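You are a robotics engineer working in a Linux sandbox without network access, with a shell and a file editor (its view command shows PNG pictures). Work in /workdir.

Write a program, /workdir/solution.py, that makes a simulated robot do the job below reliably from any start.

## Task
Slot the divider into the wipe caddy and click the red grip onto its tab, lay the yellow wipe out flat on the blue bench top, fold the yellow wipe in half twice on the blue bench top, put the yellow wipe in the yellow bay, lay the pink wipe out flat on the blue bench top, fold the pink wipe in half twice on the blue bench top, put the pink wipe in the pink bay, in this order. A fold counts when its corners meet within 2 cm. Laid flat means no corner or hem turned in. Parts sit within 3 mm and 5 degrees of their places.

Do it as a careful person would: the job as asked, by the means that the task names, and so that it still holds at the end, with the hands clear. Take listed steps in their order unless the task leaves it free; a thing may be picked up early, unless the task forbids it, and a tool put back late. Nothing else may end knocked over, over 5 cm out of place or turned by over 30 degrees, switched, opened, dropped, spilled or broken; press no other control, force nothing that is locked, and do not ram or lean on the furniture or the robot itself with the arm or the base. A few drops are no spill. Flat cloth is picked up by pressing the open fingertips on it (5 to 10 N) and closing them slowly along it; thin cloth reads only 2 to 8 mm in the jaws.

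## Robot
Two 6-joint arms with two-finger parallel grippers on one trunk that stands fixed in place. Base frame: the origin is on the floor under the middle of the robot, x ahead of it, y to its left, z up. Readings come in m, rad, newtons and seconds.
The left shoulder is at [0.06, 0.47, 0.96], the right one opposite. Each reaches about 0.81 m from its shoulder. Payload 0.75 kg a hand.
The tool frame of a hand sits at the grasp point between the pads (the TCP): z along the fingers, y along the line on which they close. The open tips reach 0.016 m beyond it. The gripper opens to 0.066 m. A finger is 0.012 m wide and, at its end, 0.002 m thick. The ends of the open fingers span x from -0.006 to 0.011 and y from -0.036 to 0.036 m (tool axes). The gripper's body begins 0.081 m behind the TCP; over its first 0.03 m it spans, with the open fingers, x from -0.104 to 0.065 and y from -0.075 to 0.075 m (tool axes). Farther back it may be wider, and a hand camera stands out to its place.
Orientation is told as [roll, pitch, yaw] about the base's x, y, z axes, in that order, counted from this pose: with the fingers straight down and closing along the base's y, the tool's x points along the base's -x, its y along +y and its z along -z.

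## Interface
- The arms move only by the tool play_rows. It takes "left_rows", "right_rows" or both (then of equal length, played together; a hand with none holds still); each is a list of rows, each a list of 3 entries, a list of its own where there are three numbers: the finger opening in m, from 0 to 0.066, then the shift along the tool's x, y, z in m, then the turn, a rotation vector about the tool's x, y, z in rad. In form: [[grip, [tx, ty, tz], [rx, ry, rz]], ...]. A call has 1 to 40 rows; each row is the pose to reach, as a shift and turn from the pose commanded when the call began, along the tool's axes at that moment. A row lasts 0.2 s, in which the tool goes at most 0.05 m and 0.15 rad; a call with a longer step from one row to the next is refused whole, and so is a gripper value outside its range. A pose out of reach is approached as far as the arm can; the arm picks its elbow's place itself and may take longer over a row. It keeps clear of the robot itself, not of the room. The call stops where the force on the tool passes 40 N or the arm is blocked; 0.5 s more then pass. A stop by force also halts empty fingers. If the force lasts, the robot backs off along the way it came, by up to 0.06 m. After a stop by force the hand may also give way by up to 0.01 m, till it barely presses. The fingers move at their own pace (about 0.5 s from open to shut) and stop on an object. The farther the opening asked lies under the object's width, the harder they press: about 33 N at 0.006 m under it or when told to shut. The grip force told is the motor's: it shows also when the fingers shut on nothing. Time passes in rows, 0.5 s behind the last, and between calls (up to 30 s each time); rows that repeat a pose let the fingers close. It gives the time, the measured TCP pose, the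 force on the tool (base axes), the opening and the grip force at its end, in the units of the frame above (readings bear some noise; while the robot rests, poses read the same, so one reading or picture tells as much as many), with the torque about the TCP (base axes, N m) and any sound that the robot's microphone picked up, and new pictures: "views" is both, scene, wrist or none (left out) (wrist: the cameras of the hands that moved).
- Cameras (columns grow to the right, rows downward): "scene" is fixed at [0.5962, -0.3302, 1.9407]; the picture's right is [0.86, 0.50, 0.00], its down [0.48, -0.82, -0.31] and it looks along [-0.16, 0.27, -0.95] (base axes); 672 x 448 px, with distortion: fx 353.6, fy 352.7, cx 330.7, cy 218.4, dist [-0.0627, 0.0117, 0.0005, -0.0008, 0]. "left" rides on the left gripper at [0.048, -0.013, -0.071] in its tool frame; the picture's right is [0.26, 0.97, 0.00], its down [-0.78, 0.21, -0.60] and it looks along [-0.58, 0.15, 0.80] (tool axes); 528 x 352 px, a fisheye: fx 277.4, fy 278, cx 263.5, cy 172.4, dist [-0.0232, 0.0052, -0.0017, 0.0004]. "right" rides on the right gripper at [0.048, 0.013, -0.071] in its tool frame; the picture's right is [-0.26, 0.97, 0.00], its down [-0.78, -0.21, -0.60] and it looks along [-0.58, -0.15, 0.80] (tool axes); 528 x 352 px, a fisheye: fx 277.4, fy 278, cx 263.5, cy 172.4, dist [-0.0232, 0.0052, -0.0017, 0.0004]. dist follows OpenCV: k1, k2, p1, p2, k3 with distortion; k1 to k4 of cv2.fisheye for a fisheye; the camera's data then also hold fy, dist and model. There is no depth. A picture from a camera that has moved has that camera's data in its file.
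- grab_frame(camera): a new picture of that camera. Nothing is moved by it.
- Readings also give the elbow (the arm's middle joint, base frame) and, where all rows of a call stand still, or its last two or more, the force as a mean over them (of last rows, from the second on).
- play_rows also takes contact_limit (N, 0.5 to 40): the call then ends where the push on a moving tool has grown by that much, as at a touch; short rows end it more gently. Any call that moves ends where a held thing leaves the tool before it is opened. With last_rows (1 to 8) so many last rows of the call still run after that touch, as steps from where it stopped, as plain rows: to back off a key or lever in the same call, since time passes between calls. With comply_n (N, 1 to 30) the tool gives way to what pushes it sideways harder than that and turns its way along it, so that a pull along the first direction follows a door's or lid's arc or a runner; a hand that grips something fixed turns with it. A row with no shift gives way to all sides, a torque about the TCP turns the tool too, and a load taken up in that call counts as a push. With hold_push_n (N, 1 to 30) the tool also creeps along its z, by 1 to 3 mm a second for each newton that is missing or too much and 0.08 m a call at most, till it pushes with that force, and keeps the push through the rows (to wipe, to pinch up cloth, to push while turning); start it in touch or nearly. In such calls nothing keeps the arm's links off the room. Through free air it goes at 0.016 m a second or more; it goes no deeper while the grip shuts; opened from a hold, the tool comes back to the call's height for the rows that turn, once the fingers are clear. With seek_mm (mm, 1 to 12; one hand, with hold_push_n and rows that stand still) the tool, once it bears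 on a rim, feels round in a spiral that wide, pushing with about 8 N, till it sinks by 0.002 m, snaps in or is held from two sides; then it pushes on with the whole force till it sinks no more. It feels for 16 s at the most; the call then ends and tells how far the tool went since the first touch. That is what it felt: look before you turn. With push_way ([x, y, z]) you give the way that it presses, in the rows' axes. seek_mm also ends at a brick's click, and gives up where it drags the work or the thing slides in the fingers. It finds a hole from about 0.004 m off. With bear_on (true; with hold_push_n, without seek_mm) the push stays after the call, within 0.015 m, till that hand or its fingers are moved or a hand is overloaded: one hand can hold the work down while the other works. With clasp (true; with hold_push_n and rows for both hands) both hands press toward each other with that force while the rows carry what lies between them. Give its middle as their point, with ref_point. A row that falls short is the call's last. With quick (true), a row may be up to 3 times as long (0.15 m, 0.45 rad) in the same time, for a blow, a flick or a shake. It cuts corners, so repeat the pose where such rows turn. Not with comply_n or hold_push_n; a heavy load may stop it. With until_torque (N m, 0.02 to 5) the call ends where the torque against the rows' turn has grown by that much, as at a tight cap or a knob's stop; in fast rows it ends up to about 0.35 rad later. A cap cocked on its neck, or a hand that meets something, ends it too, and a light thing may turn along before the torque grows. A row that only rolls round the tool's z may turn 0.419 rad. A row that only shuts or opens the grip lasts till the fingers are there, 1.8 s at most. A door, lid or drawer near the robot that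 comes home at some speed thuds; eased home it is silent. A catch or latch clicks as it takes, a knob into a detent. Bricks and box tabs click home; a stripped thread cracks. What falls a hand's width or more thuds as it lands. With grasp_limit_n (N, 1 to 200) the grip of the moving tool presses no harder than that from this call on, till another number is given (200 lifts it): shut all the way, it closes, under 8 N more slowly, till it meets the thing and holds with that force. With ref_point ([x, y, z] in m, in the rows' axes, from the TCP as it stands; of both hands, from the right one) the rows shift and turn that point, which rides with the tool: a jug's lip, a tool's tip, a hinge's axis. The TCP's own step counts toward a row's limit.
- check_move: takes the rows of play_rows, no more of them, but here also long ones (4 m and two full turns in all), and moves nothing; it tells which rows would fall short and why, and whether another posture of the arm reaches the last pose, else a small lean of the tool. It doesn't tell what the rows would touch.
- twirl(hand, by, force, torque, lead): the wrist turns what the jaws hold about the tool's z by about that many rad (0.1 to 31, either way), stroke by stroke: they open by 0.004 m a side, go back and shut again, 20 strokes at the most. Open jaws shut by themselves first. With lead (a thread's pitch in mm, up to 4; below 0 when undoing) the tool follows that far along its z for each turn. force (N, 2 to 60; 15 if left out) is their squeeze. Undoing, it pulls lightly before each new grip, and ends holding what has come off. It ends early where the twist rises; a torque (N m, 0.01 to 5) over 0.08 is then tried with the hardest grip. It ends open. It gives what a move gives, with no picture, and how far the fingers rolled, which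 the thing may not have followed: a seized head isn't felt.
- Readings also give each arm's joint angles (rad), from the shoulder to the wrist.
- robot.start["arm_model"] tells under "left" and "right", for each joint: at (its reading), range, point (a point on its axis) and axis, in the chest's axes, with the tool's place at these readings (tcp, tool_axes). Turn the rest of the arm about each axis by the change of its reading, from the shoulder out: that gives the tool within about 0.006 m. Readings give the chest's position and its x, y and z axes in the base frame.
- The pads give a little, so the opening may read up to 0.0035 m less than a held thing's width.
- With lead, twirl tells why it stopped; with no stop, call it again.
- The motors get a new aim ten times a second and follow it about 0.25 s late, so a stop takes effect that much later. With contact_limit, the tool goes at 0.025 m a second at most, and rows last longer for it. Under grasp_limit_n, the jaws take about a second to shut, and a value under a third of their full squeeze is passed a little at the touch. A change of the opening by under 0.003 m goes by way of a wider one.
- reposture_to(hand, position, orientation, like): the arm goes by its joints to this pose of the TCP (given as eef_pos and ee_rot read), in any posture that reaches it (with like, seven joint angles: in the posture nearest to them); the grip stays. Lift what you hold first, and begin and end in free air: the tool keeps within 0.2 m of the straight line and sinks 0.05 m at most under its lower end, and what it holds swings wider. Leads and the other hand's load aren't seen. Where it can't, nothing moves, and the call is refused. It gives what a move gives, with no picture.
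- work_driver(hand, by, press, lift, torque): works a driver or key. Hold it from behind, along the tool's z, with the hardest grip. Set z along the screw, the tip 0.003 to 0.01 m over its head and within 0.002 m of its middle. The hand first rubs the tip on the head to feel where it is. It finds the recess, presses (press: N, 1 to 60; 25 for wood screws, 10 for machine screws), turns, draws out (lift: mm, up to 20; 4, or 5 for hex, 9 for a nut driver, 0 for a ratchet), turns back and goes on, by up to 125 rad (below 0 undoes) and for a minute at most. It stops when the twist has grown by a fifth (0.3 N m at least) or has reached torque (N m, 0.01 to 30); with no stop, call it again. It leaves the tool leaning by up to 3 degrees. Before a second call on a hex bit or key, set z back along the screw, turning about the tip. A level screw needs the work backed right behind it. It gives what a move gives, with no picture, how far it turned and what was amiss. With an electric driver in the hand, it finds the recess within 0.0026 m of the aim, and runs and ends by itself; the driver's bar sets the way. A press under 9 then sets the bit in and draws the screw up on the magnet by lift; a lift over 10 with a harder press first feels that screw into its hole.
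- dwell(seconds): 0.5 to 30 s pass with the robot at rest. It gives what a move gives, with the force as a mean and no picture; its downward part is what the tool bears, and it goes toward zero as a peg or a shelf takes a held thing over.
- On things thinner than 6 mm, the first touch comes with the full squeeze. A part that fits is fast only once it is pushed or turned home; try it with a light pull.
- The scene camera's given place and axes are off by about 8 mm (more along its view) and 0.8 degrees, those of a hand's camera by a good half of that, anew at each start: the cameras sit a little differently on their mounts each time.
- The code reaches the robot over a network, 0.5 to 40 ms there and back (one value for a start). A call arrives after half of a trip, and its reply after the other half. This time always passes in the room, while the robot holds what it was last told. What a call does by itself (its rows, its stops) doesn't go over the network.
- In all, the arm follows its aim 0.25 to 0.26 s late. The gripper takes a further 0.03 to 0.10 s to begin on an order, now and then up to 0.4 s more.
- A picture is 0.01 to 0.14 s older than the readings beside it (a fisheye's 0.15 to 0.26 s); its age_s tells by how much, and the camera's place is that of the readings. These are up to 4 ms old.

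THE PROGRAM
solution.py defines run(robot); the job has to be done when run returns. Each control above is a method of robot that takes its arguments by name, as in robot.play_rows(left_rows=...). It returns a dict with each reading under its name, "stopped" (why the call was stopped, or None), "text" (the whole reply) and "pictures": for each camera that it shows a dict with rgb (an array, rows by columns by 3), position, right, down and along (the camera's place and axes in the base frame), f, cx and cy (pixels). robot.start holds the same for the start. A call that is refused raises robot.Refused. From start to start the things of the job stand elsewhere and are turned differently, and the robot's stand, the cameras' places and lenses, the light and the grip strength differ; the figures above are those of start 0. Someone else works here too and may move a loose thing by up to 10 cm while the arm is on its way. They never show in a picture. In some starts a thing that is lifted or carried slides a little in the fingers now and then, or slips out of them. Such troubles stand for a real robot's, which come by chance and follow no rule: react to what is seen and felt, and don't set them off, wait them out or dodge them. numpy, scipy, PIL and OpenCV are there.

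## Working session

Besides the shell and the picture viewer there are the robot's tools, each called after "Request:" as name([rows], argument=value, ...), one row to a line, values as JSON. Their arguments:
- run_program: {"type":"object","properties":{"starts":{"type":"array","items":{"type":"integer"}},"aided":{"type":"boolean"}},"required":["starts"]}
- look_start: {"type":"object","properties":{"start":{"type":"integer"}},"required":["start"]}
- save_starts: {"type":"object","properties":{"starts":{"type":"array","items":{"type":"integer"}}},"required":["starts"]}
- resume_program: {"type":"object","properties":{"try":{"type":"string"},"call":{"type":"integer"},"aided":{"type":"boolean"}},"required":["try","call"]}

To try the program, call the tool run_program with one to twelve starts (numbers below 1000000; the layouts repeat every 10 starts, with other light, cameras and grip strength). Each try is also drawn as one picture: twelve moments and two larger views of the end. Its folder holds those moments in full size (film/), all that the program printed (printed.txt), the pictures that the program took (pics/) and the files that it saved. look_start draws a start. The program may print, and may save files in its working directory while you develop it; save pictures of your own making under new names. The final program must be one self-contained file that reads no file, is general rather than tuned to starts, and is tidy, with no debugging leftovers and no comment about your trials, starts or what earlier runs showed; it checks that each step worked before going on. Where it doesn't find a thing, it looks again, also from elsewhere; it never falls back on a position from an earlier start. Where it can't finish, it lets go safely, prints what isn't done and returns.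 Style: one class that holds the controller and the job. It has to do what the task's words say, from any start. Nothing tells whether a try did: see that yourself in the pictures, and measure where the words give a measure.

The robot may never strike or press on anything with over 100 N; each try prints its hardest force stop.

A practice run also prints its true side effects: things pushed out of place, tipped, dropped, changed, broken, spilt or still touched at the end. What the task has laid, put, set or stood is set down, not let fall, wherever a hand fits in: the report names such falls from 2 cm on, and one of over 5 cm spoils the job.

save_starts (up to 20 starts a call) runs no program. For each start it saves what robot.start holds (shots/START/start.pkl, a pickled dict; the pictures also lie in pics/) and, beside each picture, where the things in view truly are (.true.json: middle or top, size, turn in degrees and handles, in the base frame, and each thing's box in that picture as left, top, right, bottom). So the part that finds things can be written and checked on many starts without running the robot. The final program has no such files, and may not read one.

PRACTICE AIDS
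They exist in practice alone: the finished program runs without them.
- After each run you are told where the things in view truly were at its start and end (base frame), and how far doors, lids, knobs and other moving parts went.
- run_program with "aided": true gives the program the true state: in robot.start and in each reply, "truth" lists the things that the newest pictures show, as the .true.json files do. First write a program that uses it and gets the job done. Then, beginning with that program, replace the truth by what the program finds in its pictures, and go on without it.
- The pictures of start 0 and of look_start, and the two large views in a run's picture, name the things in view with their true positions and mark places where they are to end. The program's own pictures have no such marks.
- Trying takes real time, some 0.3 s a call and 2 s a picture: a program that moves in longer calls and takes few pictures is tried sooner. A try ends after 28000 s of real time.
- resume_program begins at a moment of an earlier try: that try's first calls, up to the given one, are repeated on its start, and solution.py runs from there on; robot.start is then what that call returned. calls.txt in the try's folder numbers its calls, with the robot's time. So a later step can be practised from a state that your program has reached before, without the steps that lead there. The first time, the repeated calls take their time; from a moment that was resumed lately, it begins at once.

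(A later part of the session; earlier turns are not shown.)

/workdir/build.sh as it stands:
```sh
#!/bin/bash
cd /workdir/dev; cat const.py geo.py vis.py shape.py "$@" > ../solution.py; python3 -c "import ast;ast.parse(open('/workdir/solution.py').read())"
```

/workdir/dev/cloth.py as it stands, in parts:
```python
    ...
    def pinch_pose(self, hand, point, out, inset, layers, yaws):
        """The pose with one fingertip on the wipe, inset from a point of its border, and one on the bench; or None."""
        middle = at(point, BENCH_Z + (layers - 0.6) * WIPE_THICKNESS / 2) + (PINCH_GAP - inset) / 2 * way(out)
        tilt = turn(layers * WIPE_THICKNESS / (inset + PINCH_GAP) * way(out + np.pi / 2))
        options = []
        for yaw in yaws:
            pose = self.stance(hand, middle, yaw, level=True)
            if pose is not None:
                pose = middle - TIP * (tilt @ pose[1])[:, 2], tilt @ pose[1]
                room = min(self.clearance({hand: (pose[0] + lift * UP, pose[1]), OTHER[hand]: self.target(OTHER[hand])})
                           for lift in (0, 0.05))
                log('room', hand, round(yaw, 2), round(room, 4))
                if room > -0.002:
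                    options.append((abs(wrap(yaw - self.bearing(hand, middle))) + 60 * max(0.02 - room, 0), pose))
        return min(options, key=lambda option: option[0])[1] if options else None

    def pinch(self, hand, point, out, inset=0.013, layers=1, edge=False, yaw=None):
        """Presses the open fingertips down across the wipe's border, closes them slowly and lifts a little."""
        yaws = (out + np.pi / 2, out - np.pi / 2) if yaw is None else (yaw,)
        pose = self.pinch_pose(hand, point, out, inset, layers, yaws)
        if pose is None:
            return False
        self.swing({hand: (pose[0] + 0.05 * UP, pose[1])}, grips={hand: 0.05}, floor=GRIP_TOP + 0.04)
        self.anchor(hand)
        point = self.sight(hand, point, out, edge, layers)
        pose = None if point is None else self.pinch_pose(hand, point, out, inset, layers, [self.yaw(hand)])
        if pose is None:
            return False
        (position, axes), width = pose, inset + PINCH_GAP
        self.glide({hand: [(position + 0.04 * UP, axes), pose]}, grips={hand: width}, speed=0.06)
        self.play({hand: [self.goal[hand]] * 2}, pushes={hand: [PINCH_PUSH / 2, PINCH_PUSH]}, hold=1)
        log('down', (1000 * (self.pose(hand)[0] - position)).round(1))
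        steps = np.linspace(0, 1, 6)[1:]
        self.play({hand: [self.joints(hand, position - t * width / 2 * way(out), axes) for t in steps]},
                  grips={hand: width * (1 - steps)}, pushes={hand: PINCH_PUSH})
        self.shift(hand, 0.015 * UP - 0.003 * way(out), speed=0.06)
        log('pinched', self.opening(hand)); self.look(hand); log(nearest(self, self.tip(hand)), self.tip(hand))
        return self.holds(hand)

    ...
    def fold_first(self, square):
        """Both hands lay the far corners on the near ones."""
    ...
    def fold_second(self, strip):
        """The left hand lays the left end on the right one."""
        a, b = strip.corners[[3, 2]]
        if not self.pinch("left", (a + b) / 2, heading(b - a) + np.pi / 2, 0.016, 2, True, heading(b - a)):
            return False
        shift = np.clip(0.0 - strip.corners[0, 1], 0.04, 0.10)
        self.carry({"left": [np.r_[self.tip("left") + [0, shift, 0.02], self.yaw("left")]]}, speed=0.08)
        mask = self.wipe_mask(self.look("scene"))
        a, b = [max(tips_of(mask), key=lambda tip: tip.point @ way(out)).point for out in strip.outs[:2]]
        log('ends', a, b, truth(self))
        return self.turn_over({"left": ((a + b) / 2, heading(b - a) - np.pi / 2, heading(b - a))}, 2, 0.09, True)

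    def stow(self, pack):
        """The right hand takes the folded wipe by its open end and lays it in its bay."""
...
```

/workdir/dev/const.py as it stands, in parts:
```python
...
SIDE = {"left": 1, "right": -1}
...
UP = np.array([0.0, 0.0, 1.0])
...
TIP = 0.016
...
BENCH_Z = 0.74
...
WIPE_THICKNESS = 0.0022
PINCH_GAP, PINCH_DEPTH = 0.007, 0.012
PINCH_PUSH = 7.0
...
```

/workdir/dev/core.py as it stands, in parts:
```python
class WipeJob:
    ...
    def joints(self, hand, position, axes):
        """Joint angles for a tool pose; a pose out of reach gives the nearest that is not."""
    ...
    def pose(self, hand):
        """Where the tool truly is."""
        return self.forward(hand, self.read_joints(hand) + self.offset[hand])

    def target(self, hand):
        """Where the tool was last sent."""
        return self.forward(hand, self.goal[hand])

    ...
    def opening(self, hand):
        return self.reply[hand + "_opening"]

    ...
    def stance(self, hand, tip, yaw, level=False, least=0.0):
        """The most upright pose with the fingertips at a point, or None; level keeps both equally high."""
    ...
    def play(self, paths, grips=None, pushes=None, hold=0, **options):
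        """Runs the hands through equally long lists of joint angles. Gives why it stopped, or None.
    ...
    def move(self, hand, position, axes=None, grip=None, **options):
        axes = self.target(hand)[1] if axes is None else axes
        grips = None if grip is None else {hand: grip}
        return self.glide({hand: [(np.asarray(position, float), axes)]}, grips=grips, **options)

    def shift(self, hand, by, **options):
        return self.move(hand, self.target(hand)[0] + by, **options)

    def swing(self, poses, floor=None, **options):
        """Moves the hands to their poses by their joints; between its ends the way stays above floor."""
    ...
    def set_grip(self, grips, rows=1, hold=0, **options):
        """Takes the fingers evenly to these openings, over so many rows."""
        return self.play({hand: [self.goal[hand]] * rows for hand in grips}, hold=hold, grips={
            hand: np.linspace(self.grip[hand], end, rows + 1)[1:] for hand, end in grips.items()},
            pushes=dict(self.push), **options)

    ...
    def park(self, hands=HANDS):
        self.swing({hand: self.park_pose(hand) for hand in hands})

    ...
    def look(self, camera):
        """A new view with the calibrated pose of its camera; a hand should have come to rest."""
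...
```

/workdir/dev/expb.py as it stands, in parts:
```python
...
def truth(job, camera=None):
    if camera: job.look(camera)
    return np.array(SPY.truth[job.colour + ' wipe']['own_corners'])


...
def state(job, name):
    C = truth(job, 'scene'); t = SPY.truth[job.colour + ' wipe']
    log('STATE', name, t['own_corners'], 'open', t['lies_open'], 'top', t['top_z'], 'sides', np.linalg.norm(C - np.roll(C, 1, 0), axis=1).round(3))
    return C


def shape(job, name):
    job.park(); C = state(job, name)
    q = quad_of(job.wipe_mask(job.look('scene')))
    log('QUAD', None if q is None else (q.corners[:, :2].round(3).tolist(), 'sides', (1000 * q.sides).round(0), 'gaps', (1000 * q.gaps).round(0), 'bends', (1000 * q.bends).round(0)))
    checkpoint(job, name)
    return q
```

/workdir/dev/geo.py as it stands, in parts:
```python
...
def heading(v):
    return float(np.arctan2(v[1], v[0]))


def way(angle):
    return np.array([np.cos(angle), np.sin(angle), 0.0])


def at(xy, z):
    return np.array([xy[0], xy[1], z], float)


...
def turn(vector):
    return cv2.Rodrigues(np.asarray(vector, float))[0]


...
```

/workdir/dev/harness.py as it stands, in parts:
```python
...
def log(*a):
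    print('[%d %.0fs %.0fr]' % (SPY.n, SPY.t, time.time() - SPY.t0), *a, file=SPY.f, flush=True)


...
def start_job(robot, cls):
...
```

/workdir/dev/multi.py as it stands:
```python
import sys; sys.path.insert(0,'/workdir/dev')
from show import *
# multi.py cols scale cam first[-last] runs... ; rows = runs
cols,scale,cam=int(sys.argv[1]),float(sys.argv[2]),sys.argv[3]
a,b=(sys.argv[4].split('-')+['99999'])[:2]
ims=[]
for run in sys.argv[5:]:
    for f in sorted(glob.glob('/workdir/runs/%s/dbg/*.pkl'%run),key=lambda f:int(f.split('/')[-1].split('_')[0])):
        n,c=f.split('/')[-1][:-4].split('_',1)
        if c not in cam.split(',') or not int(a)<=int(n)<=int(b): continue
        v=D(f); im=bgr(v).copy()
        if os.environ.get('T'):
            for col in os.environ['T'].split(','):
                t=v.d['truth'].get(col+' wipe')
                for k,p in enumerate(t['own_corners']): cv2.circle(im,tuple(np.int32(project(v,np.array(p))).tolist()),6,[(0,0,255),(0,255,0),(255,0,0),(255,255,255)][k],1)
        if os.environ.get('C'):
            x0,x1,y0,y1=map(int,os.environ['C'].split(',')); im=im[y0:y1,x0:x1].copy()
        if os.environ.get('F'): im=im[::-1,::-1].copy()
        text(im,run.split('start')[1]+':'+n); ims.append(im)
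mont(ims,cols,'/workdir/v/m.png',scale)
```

Request:
resume_program(try="024_start7", call=179, aided=true)

```text
start 7: the program ran to its end; ended at 301 s after 15 calls; force stops 0; side effects: wp yellow is still touched; picture: runs/025_start7/film.png
truly, at the start (base frame, m): divider middle [0.628, -0.429, 0.779], turned 9.0 degrees; red grip middle [0.444, -0.522, 0.751], turned 74.0 degrees; yellow wipe middle [0.341, 0.409, 0.764], its own corners [[0.316, 0.518, 0.745], [0.33, 0.421, 0.745], [0.439, 0.32, 0.774], [0.283, 0.446, 0.745]], 21% lying open; blue bench top top [0.51, 0.05, 0.74], turned -90.0 degrees; yellow bay top [0.355, -0.25, 0.744], turned -90.0 degrees; pink wipe middle [0.558, 0.413, 0.764], its own corners [[0.588, 0.489, 0.741], [0.534, 0.406, 0.741], [0.537, 0.286, 0.741], [0.667, 0.435, 0.759]], 24% lying open; pink bay top [0.555, -0.25, 0.744], turned -90.0 degrees; white wash tray middle [0.35, 0.426, 0.752], turned -85.0 degrees; black wash tray middle [0.67, 0.303, 0.752], turned -83.0 degrees
truly, at the end (base frame, m): divider middle [0.628, -0.429, 0.779], turned 9.0 degrees; red grip middle [0.444, -0.522, 0.751], turned 74.0 degrees; yellow wipe middle [0.429, 0.02, 0.742], its own corners [[0.283, -0.121, 0.741], [0.568, -0.121, 0.741], [0.561, 0.144, 0.741], [0.291, 0.165, 0.755]], 96% lying open; blue bench top top [0.51, 0.05, 0.74], turned -90.0 degrees; yellow bay top [0.357, -0.252, 0.744], turned -91.0 degrees; pink wipe middle [0.558, 0.413, 0.764], its own corners [[0.588, 0.489, 0.741], [0.534, 0.406, 0.741], [0.537, 0.286, 0.741], [0.667, 0.435, 0.759]], 24% lying open; pink bay top [0.557, -0.255, 0.744], turned -91.0 degrees; black wash tray middle [0.67, 0.303, 0.752], turned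 -83.0 degrees; white wash tray middle [0.35, 0.426, 0.752], turned -85.0 degrees; wipe caddy middle [0.457, -0.254, 0.76], turned -91.0 degrees
```

```bash
cd /workdir; cat runs/025_start7/log.txt | sed 's/np.int64//; s/array//g' | cut -c1-230; C=120,410,0,220 T=yellow python3 dev/multi.py 5 1.0 right,left 30 025_start7
```

```text
[183 288s 9r] {'white': ([ 0.3444,  0.4278, -1.501 ]), 'black': ([ 0.666 ,  0.3018, -1.4312])}
[185 289s 11r] STATE flat [[0.28, -0.127, 0.741], [0.565, -0.125, 0.741], [0.573, 0.155, 0.746], [0.283, 0.158, 0.755]] open 1.0 top 0.755 sides [0.285 0.285 0.28  0.29 ]
[186 289s 12r] QUAD ([[0.274, -0.132], [0.566, -0.131], [0.564, 0.16], [0.274, 0.16]], 'sides', ([292., 291., 290., 293.]), 'gaps', ([9., 9., 6., 5.]), 'bends', ([3., 2., 2., 2.]))
[186 289s 12r] CHECKPOINT flat
[186 289s 12r] room left -0.78 0.001
[189 295s 18r] sight left [ 5. -5.] truth ((2), ([ 4., -0.,  6.]))
[189 295s 18r] room left -0.78 -0.0015
[191 298s 22r] down [-1.5  0.3 -0.2]
[193 301s 28r] pinched 0.0
[194 301s 29r] ((2), ([3., 0., 1.])) [0.5578 0.1437 0.7554]
```

View /workdir/v/m.png

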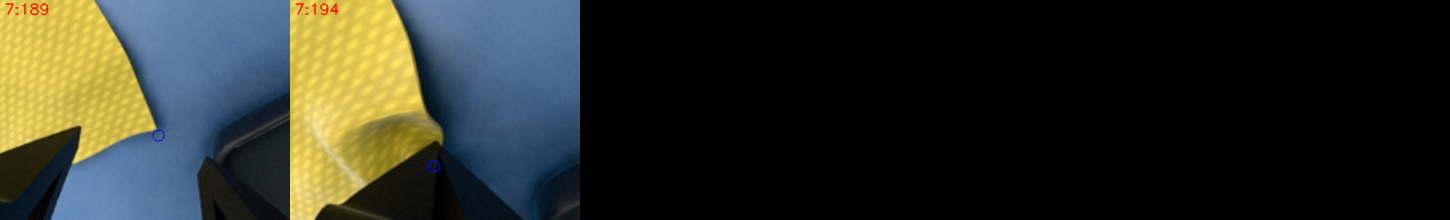

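```bash
cd /workdir; cat > dev/exp6.py <<'E'

def trial(job, h, k, inset, gap=0.007, dz=0.0022, push=7, slide=1.0, rows=5, pat=True):
    tilt = dz / (inset + gap)
    C = truth(job, 'scene'); out = heading(C[k] - C[(k + 2) % 4]); yaw = out + SIDE[h] * np.pi / 2 * (1 if k in (0, 3) else -1)
    d0 = np.linalg.norm((C[k] - C[(k + 2) % 4])[:2]); z0 = C[k][2] - BENCH_Z
    middle = at(C[k], BENCH_Z + 0.0005) + (gap - inset) / 2 * way(out)
    axes = turn(tilt * way(out + np.pi / 2)) @ job.stance(h, middle, yaw, level=True)[1]
    pos = middle - TIP * axes[:, 2]
    job.swing({h: (pos + 0.02 * UP, axes)}, grips={h: inset + gap}, floor=None if np.linalg.norm(job.target(h)[0] - pos) < 0.1 else 0.85)
    job.move(h, pos, speed=0.06)
    job.play({h: [job.goal[h]] * 2}, pushes={h: [push / 2, push]}, hold=1)
    e = 1000 * (job.pose(h)[0] - pos)
    end = pos - slide * (inset + gap) / 2 * way(out)
    job.play({h: [job.joints(h, p, axes) for p in np.linspace(pos, end, rows + 1)[1:]]}, grips={h: np.linspace(inset + gap, 0, rows + 1)[1:]}, pushes={h: push})
    job.move(h, end + 0.015 * UP + 0.004 * way(out), speed=0.06, hold=1)
    job.look(h); D = truth(job); p, R = job.pose(h); tip = p + TIP * R[:, 2]
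    msg = 'k%d in %d gap %d dz %.1f push %d slide %.1f z0 %.0f | err %.1f z %.1f | open %.1f out %.0f up %.0f reach %.0f' % (
        k, 1000 * inset, 1000 * gap, 1000 * dz, push, slide, 1000 * z0, e @ way(out), e[2], 1000 * job.opening(h), 1000 * (D[k] - tip) @ way(out), 1000 * (D[k] - tip)[2],
        1000 * (np.linalg.norm(tip - D[(k + 2) % 4]) - d0))
    job.move(h, end + 0.006 * UP + 0.008 * way(out), speed=0.06)
    job.set_grip({h: 0.012})
    job.shift(h, (inset + 0.004) * way(out), speed=0.04)
    job.shift(h, 0.03 * UP, hold=2)
    job.look(h); D = truth(job)
    msg += ' | after: diag %.0f (%.0f) z %.0f' % (1000 * np.linalg.norm((D[k] - D[(k + 2) % 4])[:2]), 1000 * d0, 1000 * (D[k][2] - BENCH_Z))
    if pat and D[k][2] > BENCH_Z + 0.003:
        job.move(h, at(D[k], pos[2] + 0.02) - 0.003 * way(out), grip=0.004)
        job.shift(h, -0.019 * UP, speed=0.06); job.play({h: [job.goal[h]] * 2}, pushes={h: 4}, hold=1); job.shift(h, 0.02 * UP)
        D = truth(job, 'scene')
        msg += ' | pat: diag %.0f z %.0f' % (1000 * np.linalg.norm((D[k] - D[(k + 2) % 4])[:2]), 1000 * (D[k][2] - BENCH_Z))
    log(msg)
E
cat dev/exp6.py >> dev/expf.py
cat > dev/exp6.py <<'E'


def run(robot):
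    job = start_job(robot, WipeJob)
    for h, k in (('left', 2), ('right', 0), ('right', 1), ('left', 3)):
        for inset in (0.013, 0.018, 0.023):
            trial(job, h, k, inset)
E
./build.sh core.py cloth.py harness.py expb.py expf.py exp6.py; echo /workdir/runs/025_start7/ck_186.pkl > resume.txt
```

```text
(no output)
```

Request:
resume_program(try="025_start7", call=186, aided=true)

```text
start 7: the program ran to its end; ended at 477 s after 199 calls; force stops 2, the hardest at 40 N; side effects: wp yellow is still touched; picture: runs/026_start7/film.png
truly, at the start (base frame, m): divider middle [0.628, -0.429, 0.779], turned 9.0 degrees; red grip middle [0.444, -0.522, 0.751], turned 74.0 degrees; yellow wipe middle [0.341, 0.409, 0.764], its own corners [[0.316, 0.518, 0.745], [0.33, 0.421, 0.745], [0.439, 0.32, 0.774], [0.283, 0.446, 0.745]], 21% lying open; blue bench top top [0.51, 0.05, 0.74], turned -90.0 degrees; yellow bay top [0.355, -0.25, 0.744], turned -90.0 degrees; pink wipe middle [0.558, 0.413, 0.764], its own corners [[0.588, 0.489, 0.741], [0.534, 0.406, 0.741], [0.537, 0.286, 0.741], [0.667, 0.435, 0.759]], 24% lying open; pink bay top [0.555, -0.25, 0.744], turned -90.0 degrees; white wash tray middle [0.35, 0.426, 0.752], turned -85.0 degrees; black wash tray middle [0.67, 0.303, 0.752], turned -83.0 degrees
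truly, at the end (base frame, m): divider middle [0.628, -0.429, 0.779], turned 9.0 degrees; red grip middle [0.444, -0.522, 0.751], turned 74.0 degrees; yellow wipe middle [0.456, -0.022, 0.742], its own corners [[0.3, -0.158, 0.744], [0.581, -0.167, 0.778], [0.612, 0.111, 0.745], [0.325, 0.129, 0.75]], 100% lying open; blue bench top top [0.51, 0.05, 0.74], turned -90.0 degrees; yellow bay top [0.356, -0.269, 0.744], turned -96.0 degrees; pink wipe middle [0.561, 0.417, 0.763], its own corners [[0.586, 0.491, 0.741], [0.534, 0.406, 0.741], [0.553, 0.288, 0.741], [0.673, 0.448, 0.761]], 25% lying open; pink bay top [0.555, -0.29, 0.744], turned -96.0 degrees; wipe caddy middle [0.455, -0.279, 0.76], turned -96.0 degrees; divider rest middle [0.628, -0.429, 0.752], turned 9.0 degrees; white wash tray middle [0.35, 0.426, 0.752], turned -85.0 degrees; black wash tray middle [0.683, 0.317, 0.752], turned -81.0 degrees
```

```bash
cd /workdir; cat runs/026_start7/log.txt | cut -c1-230; C=180,350,50,200 T=yellow python3 dev/multi.py 6 1.2 right,left 30 026_start7
```

```text
[203 308s 38r] k2 in 13 gap 7 dz 2.2 push 7 slide 1.0 z0 6 | err -1.7 z -0.1 | open 0.0 out 14 up -4 reach -13 | after: diag 408 (407) z 6 | pat: diag 409 z 4
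[220 323s 75r] k2 in 18 gap 7 dz 2.2 push 7 slide 1.0 z0 4 | err -2.3 z -0.2 | open 2.0 out 3 up 6 reach -26 | after: diag 406 (409) z 12 | pat: diag 407 z 9
[230 333s 106r] STOP stopped in row 4 (left hand): the force on the tool passed its limit at 40 N (the readings are from after the stop); the commanded pose is now the measured one
[234 337s 111r] STOP stopped in row 2 (left hand): the force on the tool passed its limit at 40 N (the readings are from after the stop); the commanded pose is now the measured one
[237 339s 114r] k2 in 23 gap 7 dz 2.2 push 7 slide 1.0 z0 9 | err -1.5 z -0.1 | open 1.9 out 3 up 12 reach -32 | after: diag 408 (407) z 6 | pat: diag 408 z 6
[254 358s 154r] k0 in 13 gap 7 dz 2.2 push 7 slide 1.0 z0 1 | err 0.0 z 1.8 | open 2.0 out -3 up -0 reach -11 | after: diag 413 (408) z 6 | pat: diag 413 z 5
[271 373s 191r] k0 in 18 gap 7 dz 2.2 push 7 slide 1.0 z0 5 | err 0.1 z 1.8 | open 2.0 out -3 up 6 reach -20 | after: diag 413 (413) z 8 | pat: diag 413 z 7
[288 388s 228r] k0 in 23 gap 7 dz 2.2 push 7 slide 1.0 z0 7 | err -0.2 z 1.7 | open 1.7 out -3 up 9 reach -26 | after: diag 411 (413) z 5 | pat: diag 411 z 5
[300 402s 256r] k1 in 13 gap 7 dz 2.2 push 7 slide 1.0 z0 1 | err -8.5 z 1.7 | open 2.0 out 2 up -1 reach -17 | after: diag 397 (397) z 1
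[317 416s 297r] k1 in 18 gap 7 dz 2.2 push 7 slide 1.0 z0 1 | err -9.2 z 1.7 | open 2.6 out 3 up 0 reach -25 | after: diag 398 (397) z 28 | pat: diag 388 z 9
[334 431s 338r] k1 in 23 gap 7 dz 2.2 push 7 slide 1.0 z0 9 | err -4.0 z 1.2 | open 2.7 out 3 up 7 reach -28 | after: diag 396 (389) z 37 | pat: diag 392 z 29
[351 448s 385r] k3 in 13 gap 7 dz 2.2 push 7 slide 1.0 z0 14 | err -2.3 z 1.6 | open 0.0 out 15 up -11 reach -14 | after: diag 393 (392) z 9 | pat: diag 394 z 9
[368 463s 426r] k3 in 18 gap 7 dz 2.2 push 7 slide 1.0 z0 9 | err -2.3 z 0.4 | open 1.9 out -2 up 14 reach -18 | after: diag 391 (394) z 12 | pat: diag 391 z 12
[385 477s 463r] k3 in 23 gap 7 dz 2.2 push 7 slide 1.0 z0 12 | err -3.7 z 1.8 | open 0.0 out 24 up -10 reach -24 | after: diag 391 (391) z 10 | pat: diag 391 z 10
```

View /workdir/v/m.png

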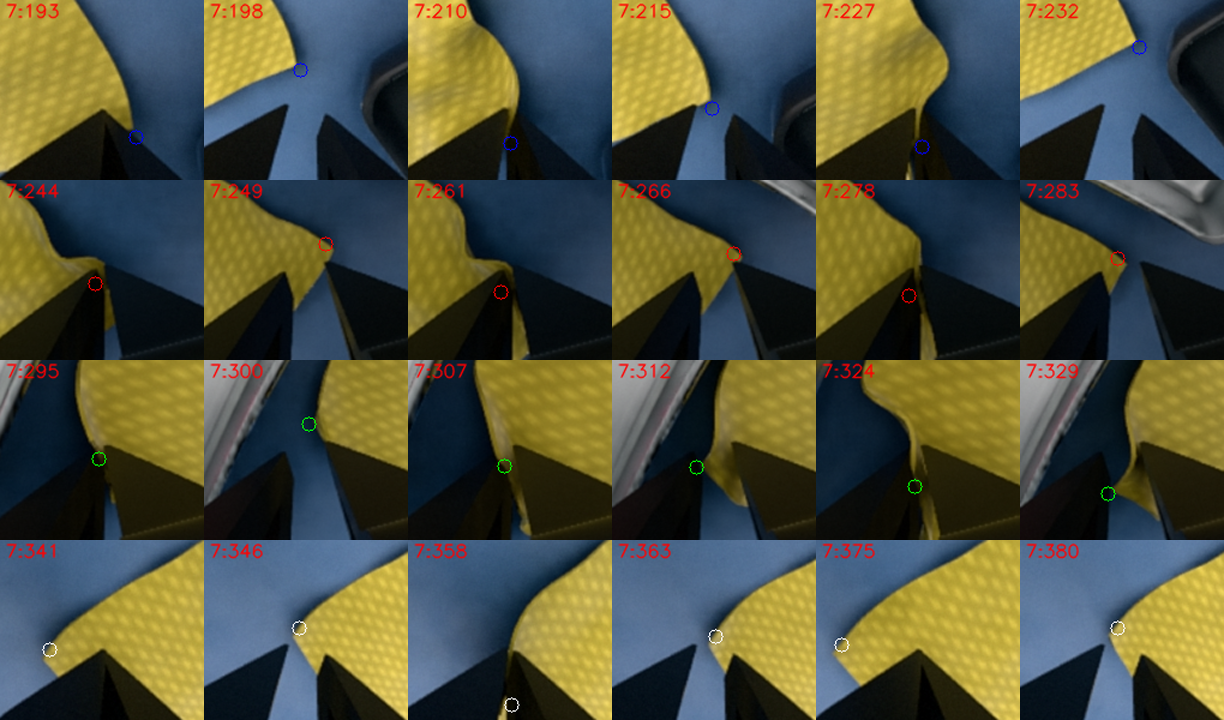

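```bash
cd /workdir; python3 - <<'E'
p='dev/cloth.py'; s=open(p).read()
s=s.replace("tilt = turn(layers * WIPE_THICKNESS / (inset + PINCH_GAP) * way(out + np.pi / 2))","tilt = turn(layers * WIPE_THICKNESS / inset * way(out + np.pi / 2))")
s=s.replace("inset=0.013","inset=0.019").replace("0.016, 2, True","0.022, 2, True").replace("room > -0.002","room > -0.008")
open(p,'w').write(s)
E
sed -i 's/^PINCH_GAP, PINCH_DEPTH = 0.007, 0.012/PINCH_GAP, PINCH_DEPTH = 0.011, 0.016/' dev/const.py
cat > dev/exp6.py <<'E'


def run(robot):
    job = start_job(robot, WipeJob)
    q = shape(job, 'flat')
    if not job.fold_first(q): return
    q = shape(job, 'strip')
    if not job.fold_second(q): return
    q = shape(job, 'pack')
    job.stow(q); job.park(); state(job, 'stowed')
E
./build.sh core.py cloth.py harness.py expb.py exp6.py
cat > lg.sh <<'E'
#!/bin/bash
for r in "$@"; do echo "== $r"; sed 's/np.int64//g; s/np.float64//g; s/array//g; s/  */ /g' /workdir/runs/$r/log.txt | grep -v "${V:-zzzz}" | cut -c1-${W:-200}; done
E
chmod +x lg.sh
```

```text
(no output)
```

Request:
resume_program(try="025_start7", call=186, aided=true)

```text
start 7: the program ran to its end; ended at 302 s after 11 calls; force stops 0; side effects: wp yellow is still touched; picture: runs/027_start7/film.png
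truly, at the start (base frame, m): divider middle [0.628, -0.429, 0.779], turned 9.0 degrees; red grip middle [0.444, -0.522, 0.751], turned 74.0 degrees; yellow wipe middle [0.341, 0.409, 0.764], its own corners [[0.316, 0.518, 0.745], [0.33, 0.421, 0.745], [0.439, 0.32, 0.774], [0.283, 0.446, 0.745]], 21% lying open; blue bench top top [0.51, 0.05, 0.74], turned -90.0 degrees; yellow bay top [0.355, -0.25, 0.744], turned -90.0 degrees; pink wipe middle [0.558, 0.413, 0.764], its own corners [[0.588, 0.489, 0.741], [0.534, 0.406, 0.741], [0.537, 0.286, 0.741], [0.667, 0.435, 0.759]], 24% lying open; pink bay top [0.555, -0.25, 0.744], turned -90.0 degrees; white wash tray middle [0.35, 0.426, 0.752], turned -85.0 degrees; black wash tray middle [0.67, 0.303, 0.752], turned -83.0 degrees
truly, at the end (base frame, m): divider middle [0.628, -0.429, 0.779], turned 9.0 degrees; red grip middle [0.444, -0.522, 0.751], turned 74.0 degrees; yellow wipe middle [0.424, 0.016, 0.742], its own corners [[0.28, -0.126, 0.741], [0.565, -0.125, 0.741], [0.554, 0.14, 0.742], [0.283, 0.159, 0.755]], 98% lying open; blue bench top top [0.51, 0.05, 0.74], turned -90.0 degrees; yellow bay top [0.357, -0.252, 0.744], turned -91.0 degrees; pink wipe middle [0.558, 0.413, 0.764], its own corners [[0.588, 0.489, 0.741], [0.534, 0.406, 0.741], [0.537, 0.286, 0.741], [0.667, 0.435, 0.759]], 24% lying open; pink bay top [0.557, -0.255, 0.744], turned -91.0 degrees; black wash tray middle [0.67, 0.303, 0.752], turned -83.0 degrees; white wash tray middle [0.35, 0.426, 0.752], turned -85.0 degrees; wipe caddy middle [0.457, -0.254, 0.76], turned -91.0 degrees
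```

```bash
cd /workdir; ./lg.sh 027_start7; C=120,410,0,220 T=yellow python3 dev/multi.py 5 1.0 right,left 30 027_start7
```

```text
== 027_start7
[188 290s 2r] STATE flat [[0.28, -0.127, 0.741], [0.565, -0.125, 0.741], [0.573, 0.155, 0.746], [0.283, 0.158, 0.755]] open 1.0 top 0.755 sides [0.285 0.285 0.28 0.29 ]
[189 290s 2r] QUAD ([[0.274, -0.132], [0.566, -0.131], [0.564, 0.16], [0.274, 0.16]], 'sides', ([292., 291., 290., 293.]), 'gaps', ([9., 9., 6., 5.]), 'bends', ([3., 2., 2., 2.]))
[189 290s 2r] CHECKPOINT flat
[189 290s 2r] room left -0.78 0.0014
[192 297s 7r] sight left [ 3. -5.] truth ((2), ([6., 0., 6.]))
[192 297s 7r] room left -0.78 0.0
[194 300s 9r] down [-1. 0.3 0.6]
[196 302s 13r] pinched 0.0
[197 302s 14r] ((2), ([2., 1., 2.])) [0.5517 0.1393 0.7554]
```

View /workdir/v/m.png

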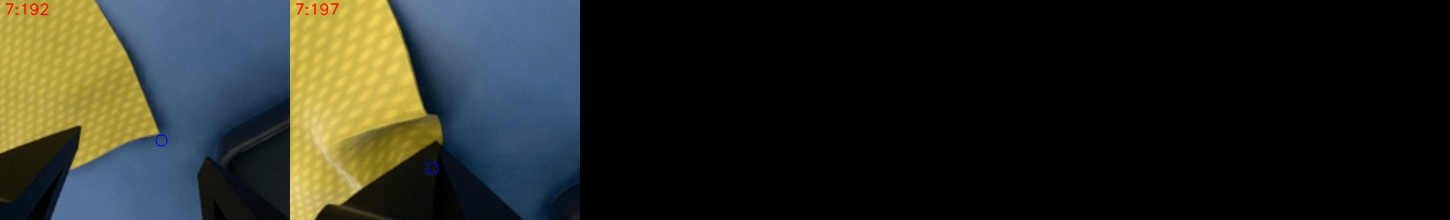

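```bash
cd /workdir; ls; ls dev; wc -l dev/*.py; cat build.sh; cat lg.sh; ls runs | tail -40
```

```text
build.sh
dev
lg.sh
mont.py
pics
resume.txt
runs
shots
solution.py
start0
v
base.py
cloth.py
cloth_old.py
const.py
core.py
exp1.py
exp2.py
exp3.py
exp4.py
exp5.py
exp6.py
expb.py
expf.py
geo.py
harness.py
multi.py
off.py
shape.py
sheet.py
show.py
t_cam.py
t_err.py
t_err2.py
t_err3.py
t_err4.py
t_finger.py
t_k.py
t_lag.py
tools.py
vis.py
   31 dev/base.py
  138 dev/cloth.py
   73 dev/cloth_old.py
   63 dev/const.py
  393 dev/core.py
   56 dev/exp1.py
   50 dev/exp2.py
   25 dev/exp3.py
   34 dev/exp4.py
   25 dev/exp5.py
   10 dev/exp6.py
  118 dev/expb.py
   62 dev/expf.py
  109 dev/geo.py
   79 dev/harness.py
   20 dev/multi.py
    6 dev/off.py
   49 dev/shape.py
   23 dev/sheet.py
   32 dev/show.py
   38 dev/t_cam.py
   12 dev/t_err.py
   28 dev/t_err2.py
   20 dev/t_err3.py
   27 dev/t_err4.py
   39 dev/t_finger.py
   17 dev/t_k.py
   20 dev/t_lag.py
   18 dev/tools.py
  290 dev/vis.py
 1905 total
#!/bin/bash
cd /workdir/dev; cat const.py geo.py vis.py shape.py "$@" > ../solution.py; python3 -c "import ast;ast.parse(open('/workdir/solution.py').read())"
#!/bin/bash
for r in "$@"; do echo "== $r"; sed 's/np.int64//g; s/np.float64//g; s/array//g; s/  */ /g' /workdir/runs/$r/log.txt | grep -v "${V:-zzzz}" | cut -c1-${W:-200}; done
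005_start0
005_start13
005_start5
005_start6
007_start0
007_start13
007_start5
007_start6
008_start0
008_start1
008_start13
008_start9
009_start0
010_start0
011_start0
012_start0
013_start0
014_start0
014_start3
014_start4
014_start5
015_start3
016_start3
017_start3
018_start3
019_start3
020_start0
020_start3
020_start4
020_start5
021_start5
022_start0
022_start4
022_start5
022_start7
023_start7
024_start7
025_start7
026_start7
027_start7
```

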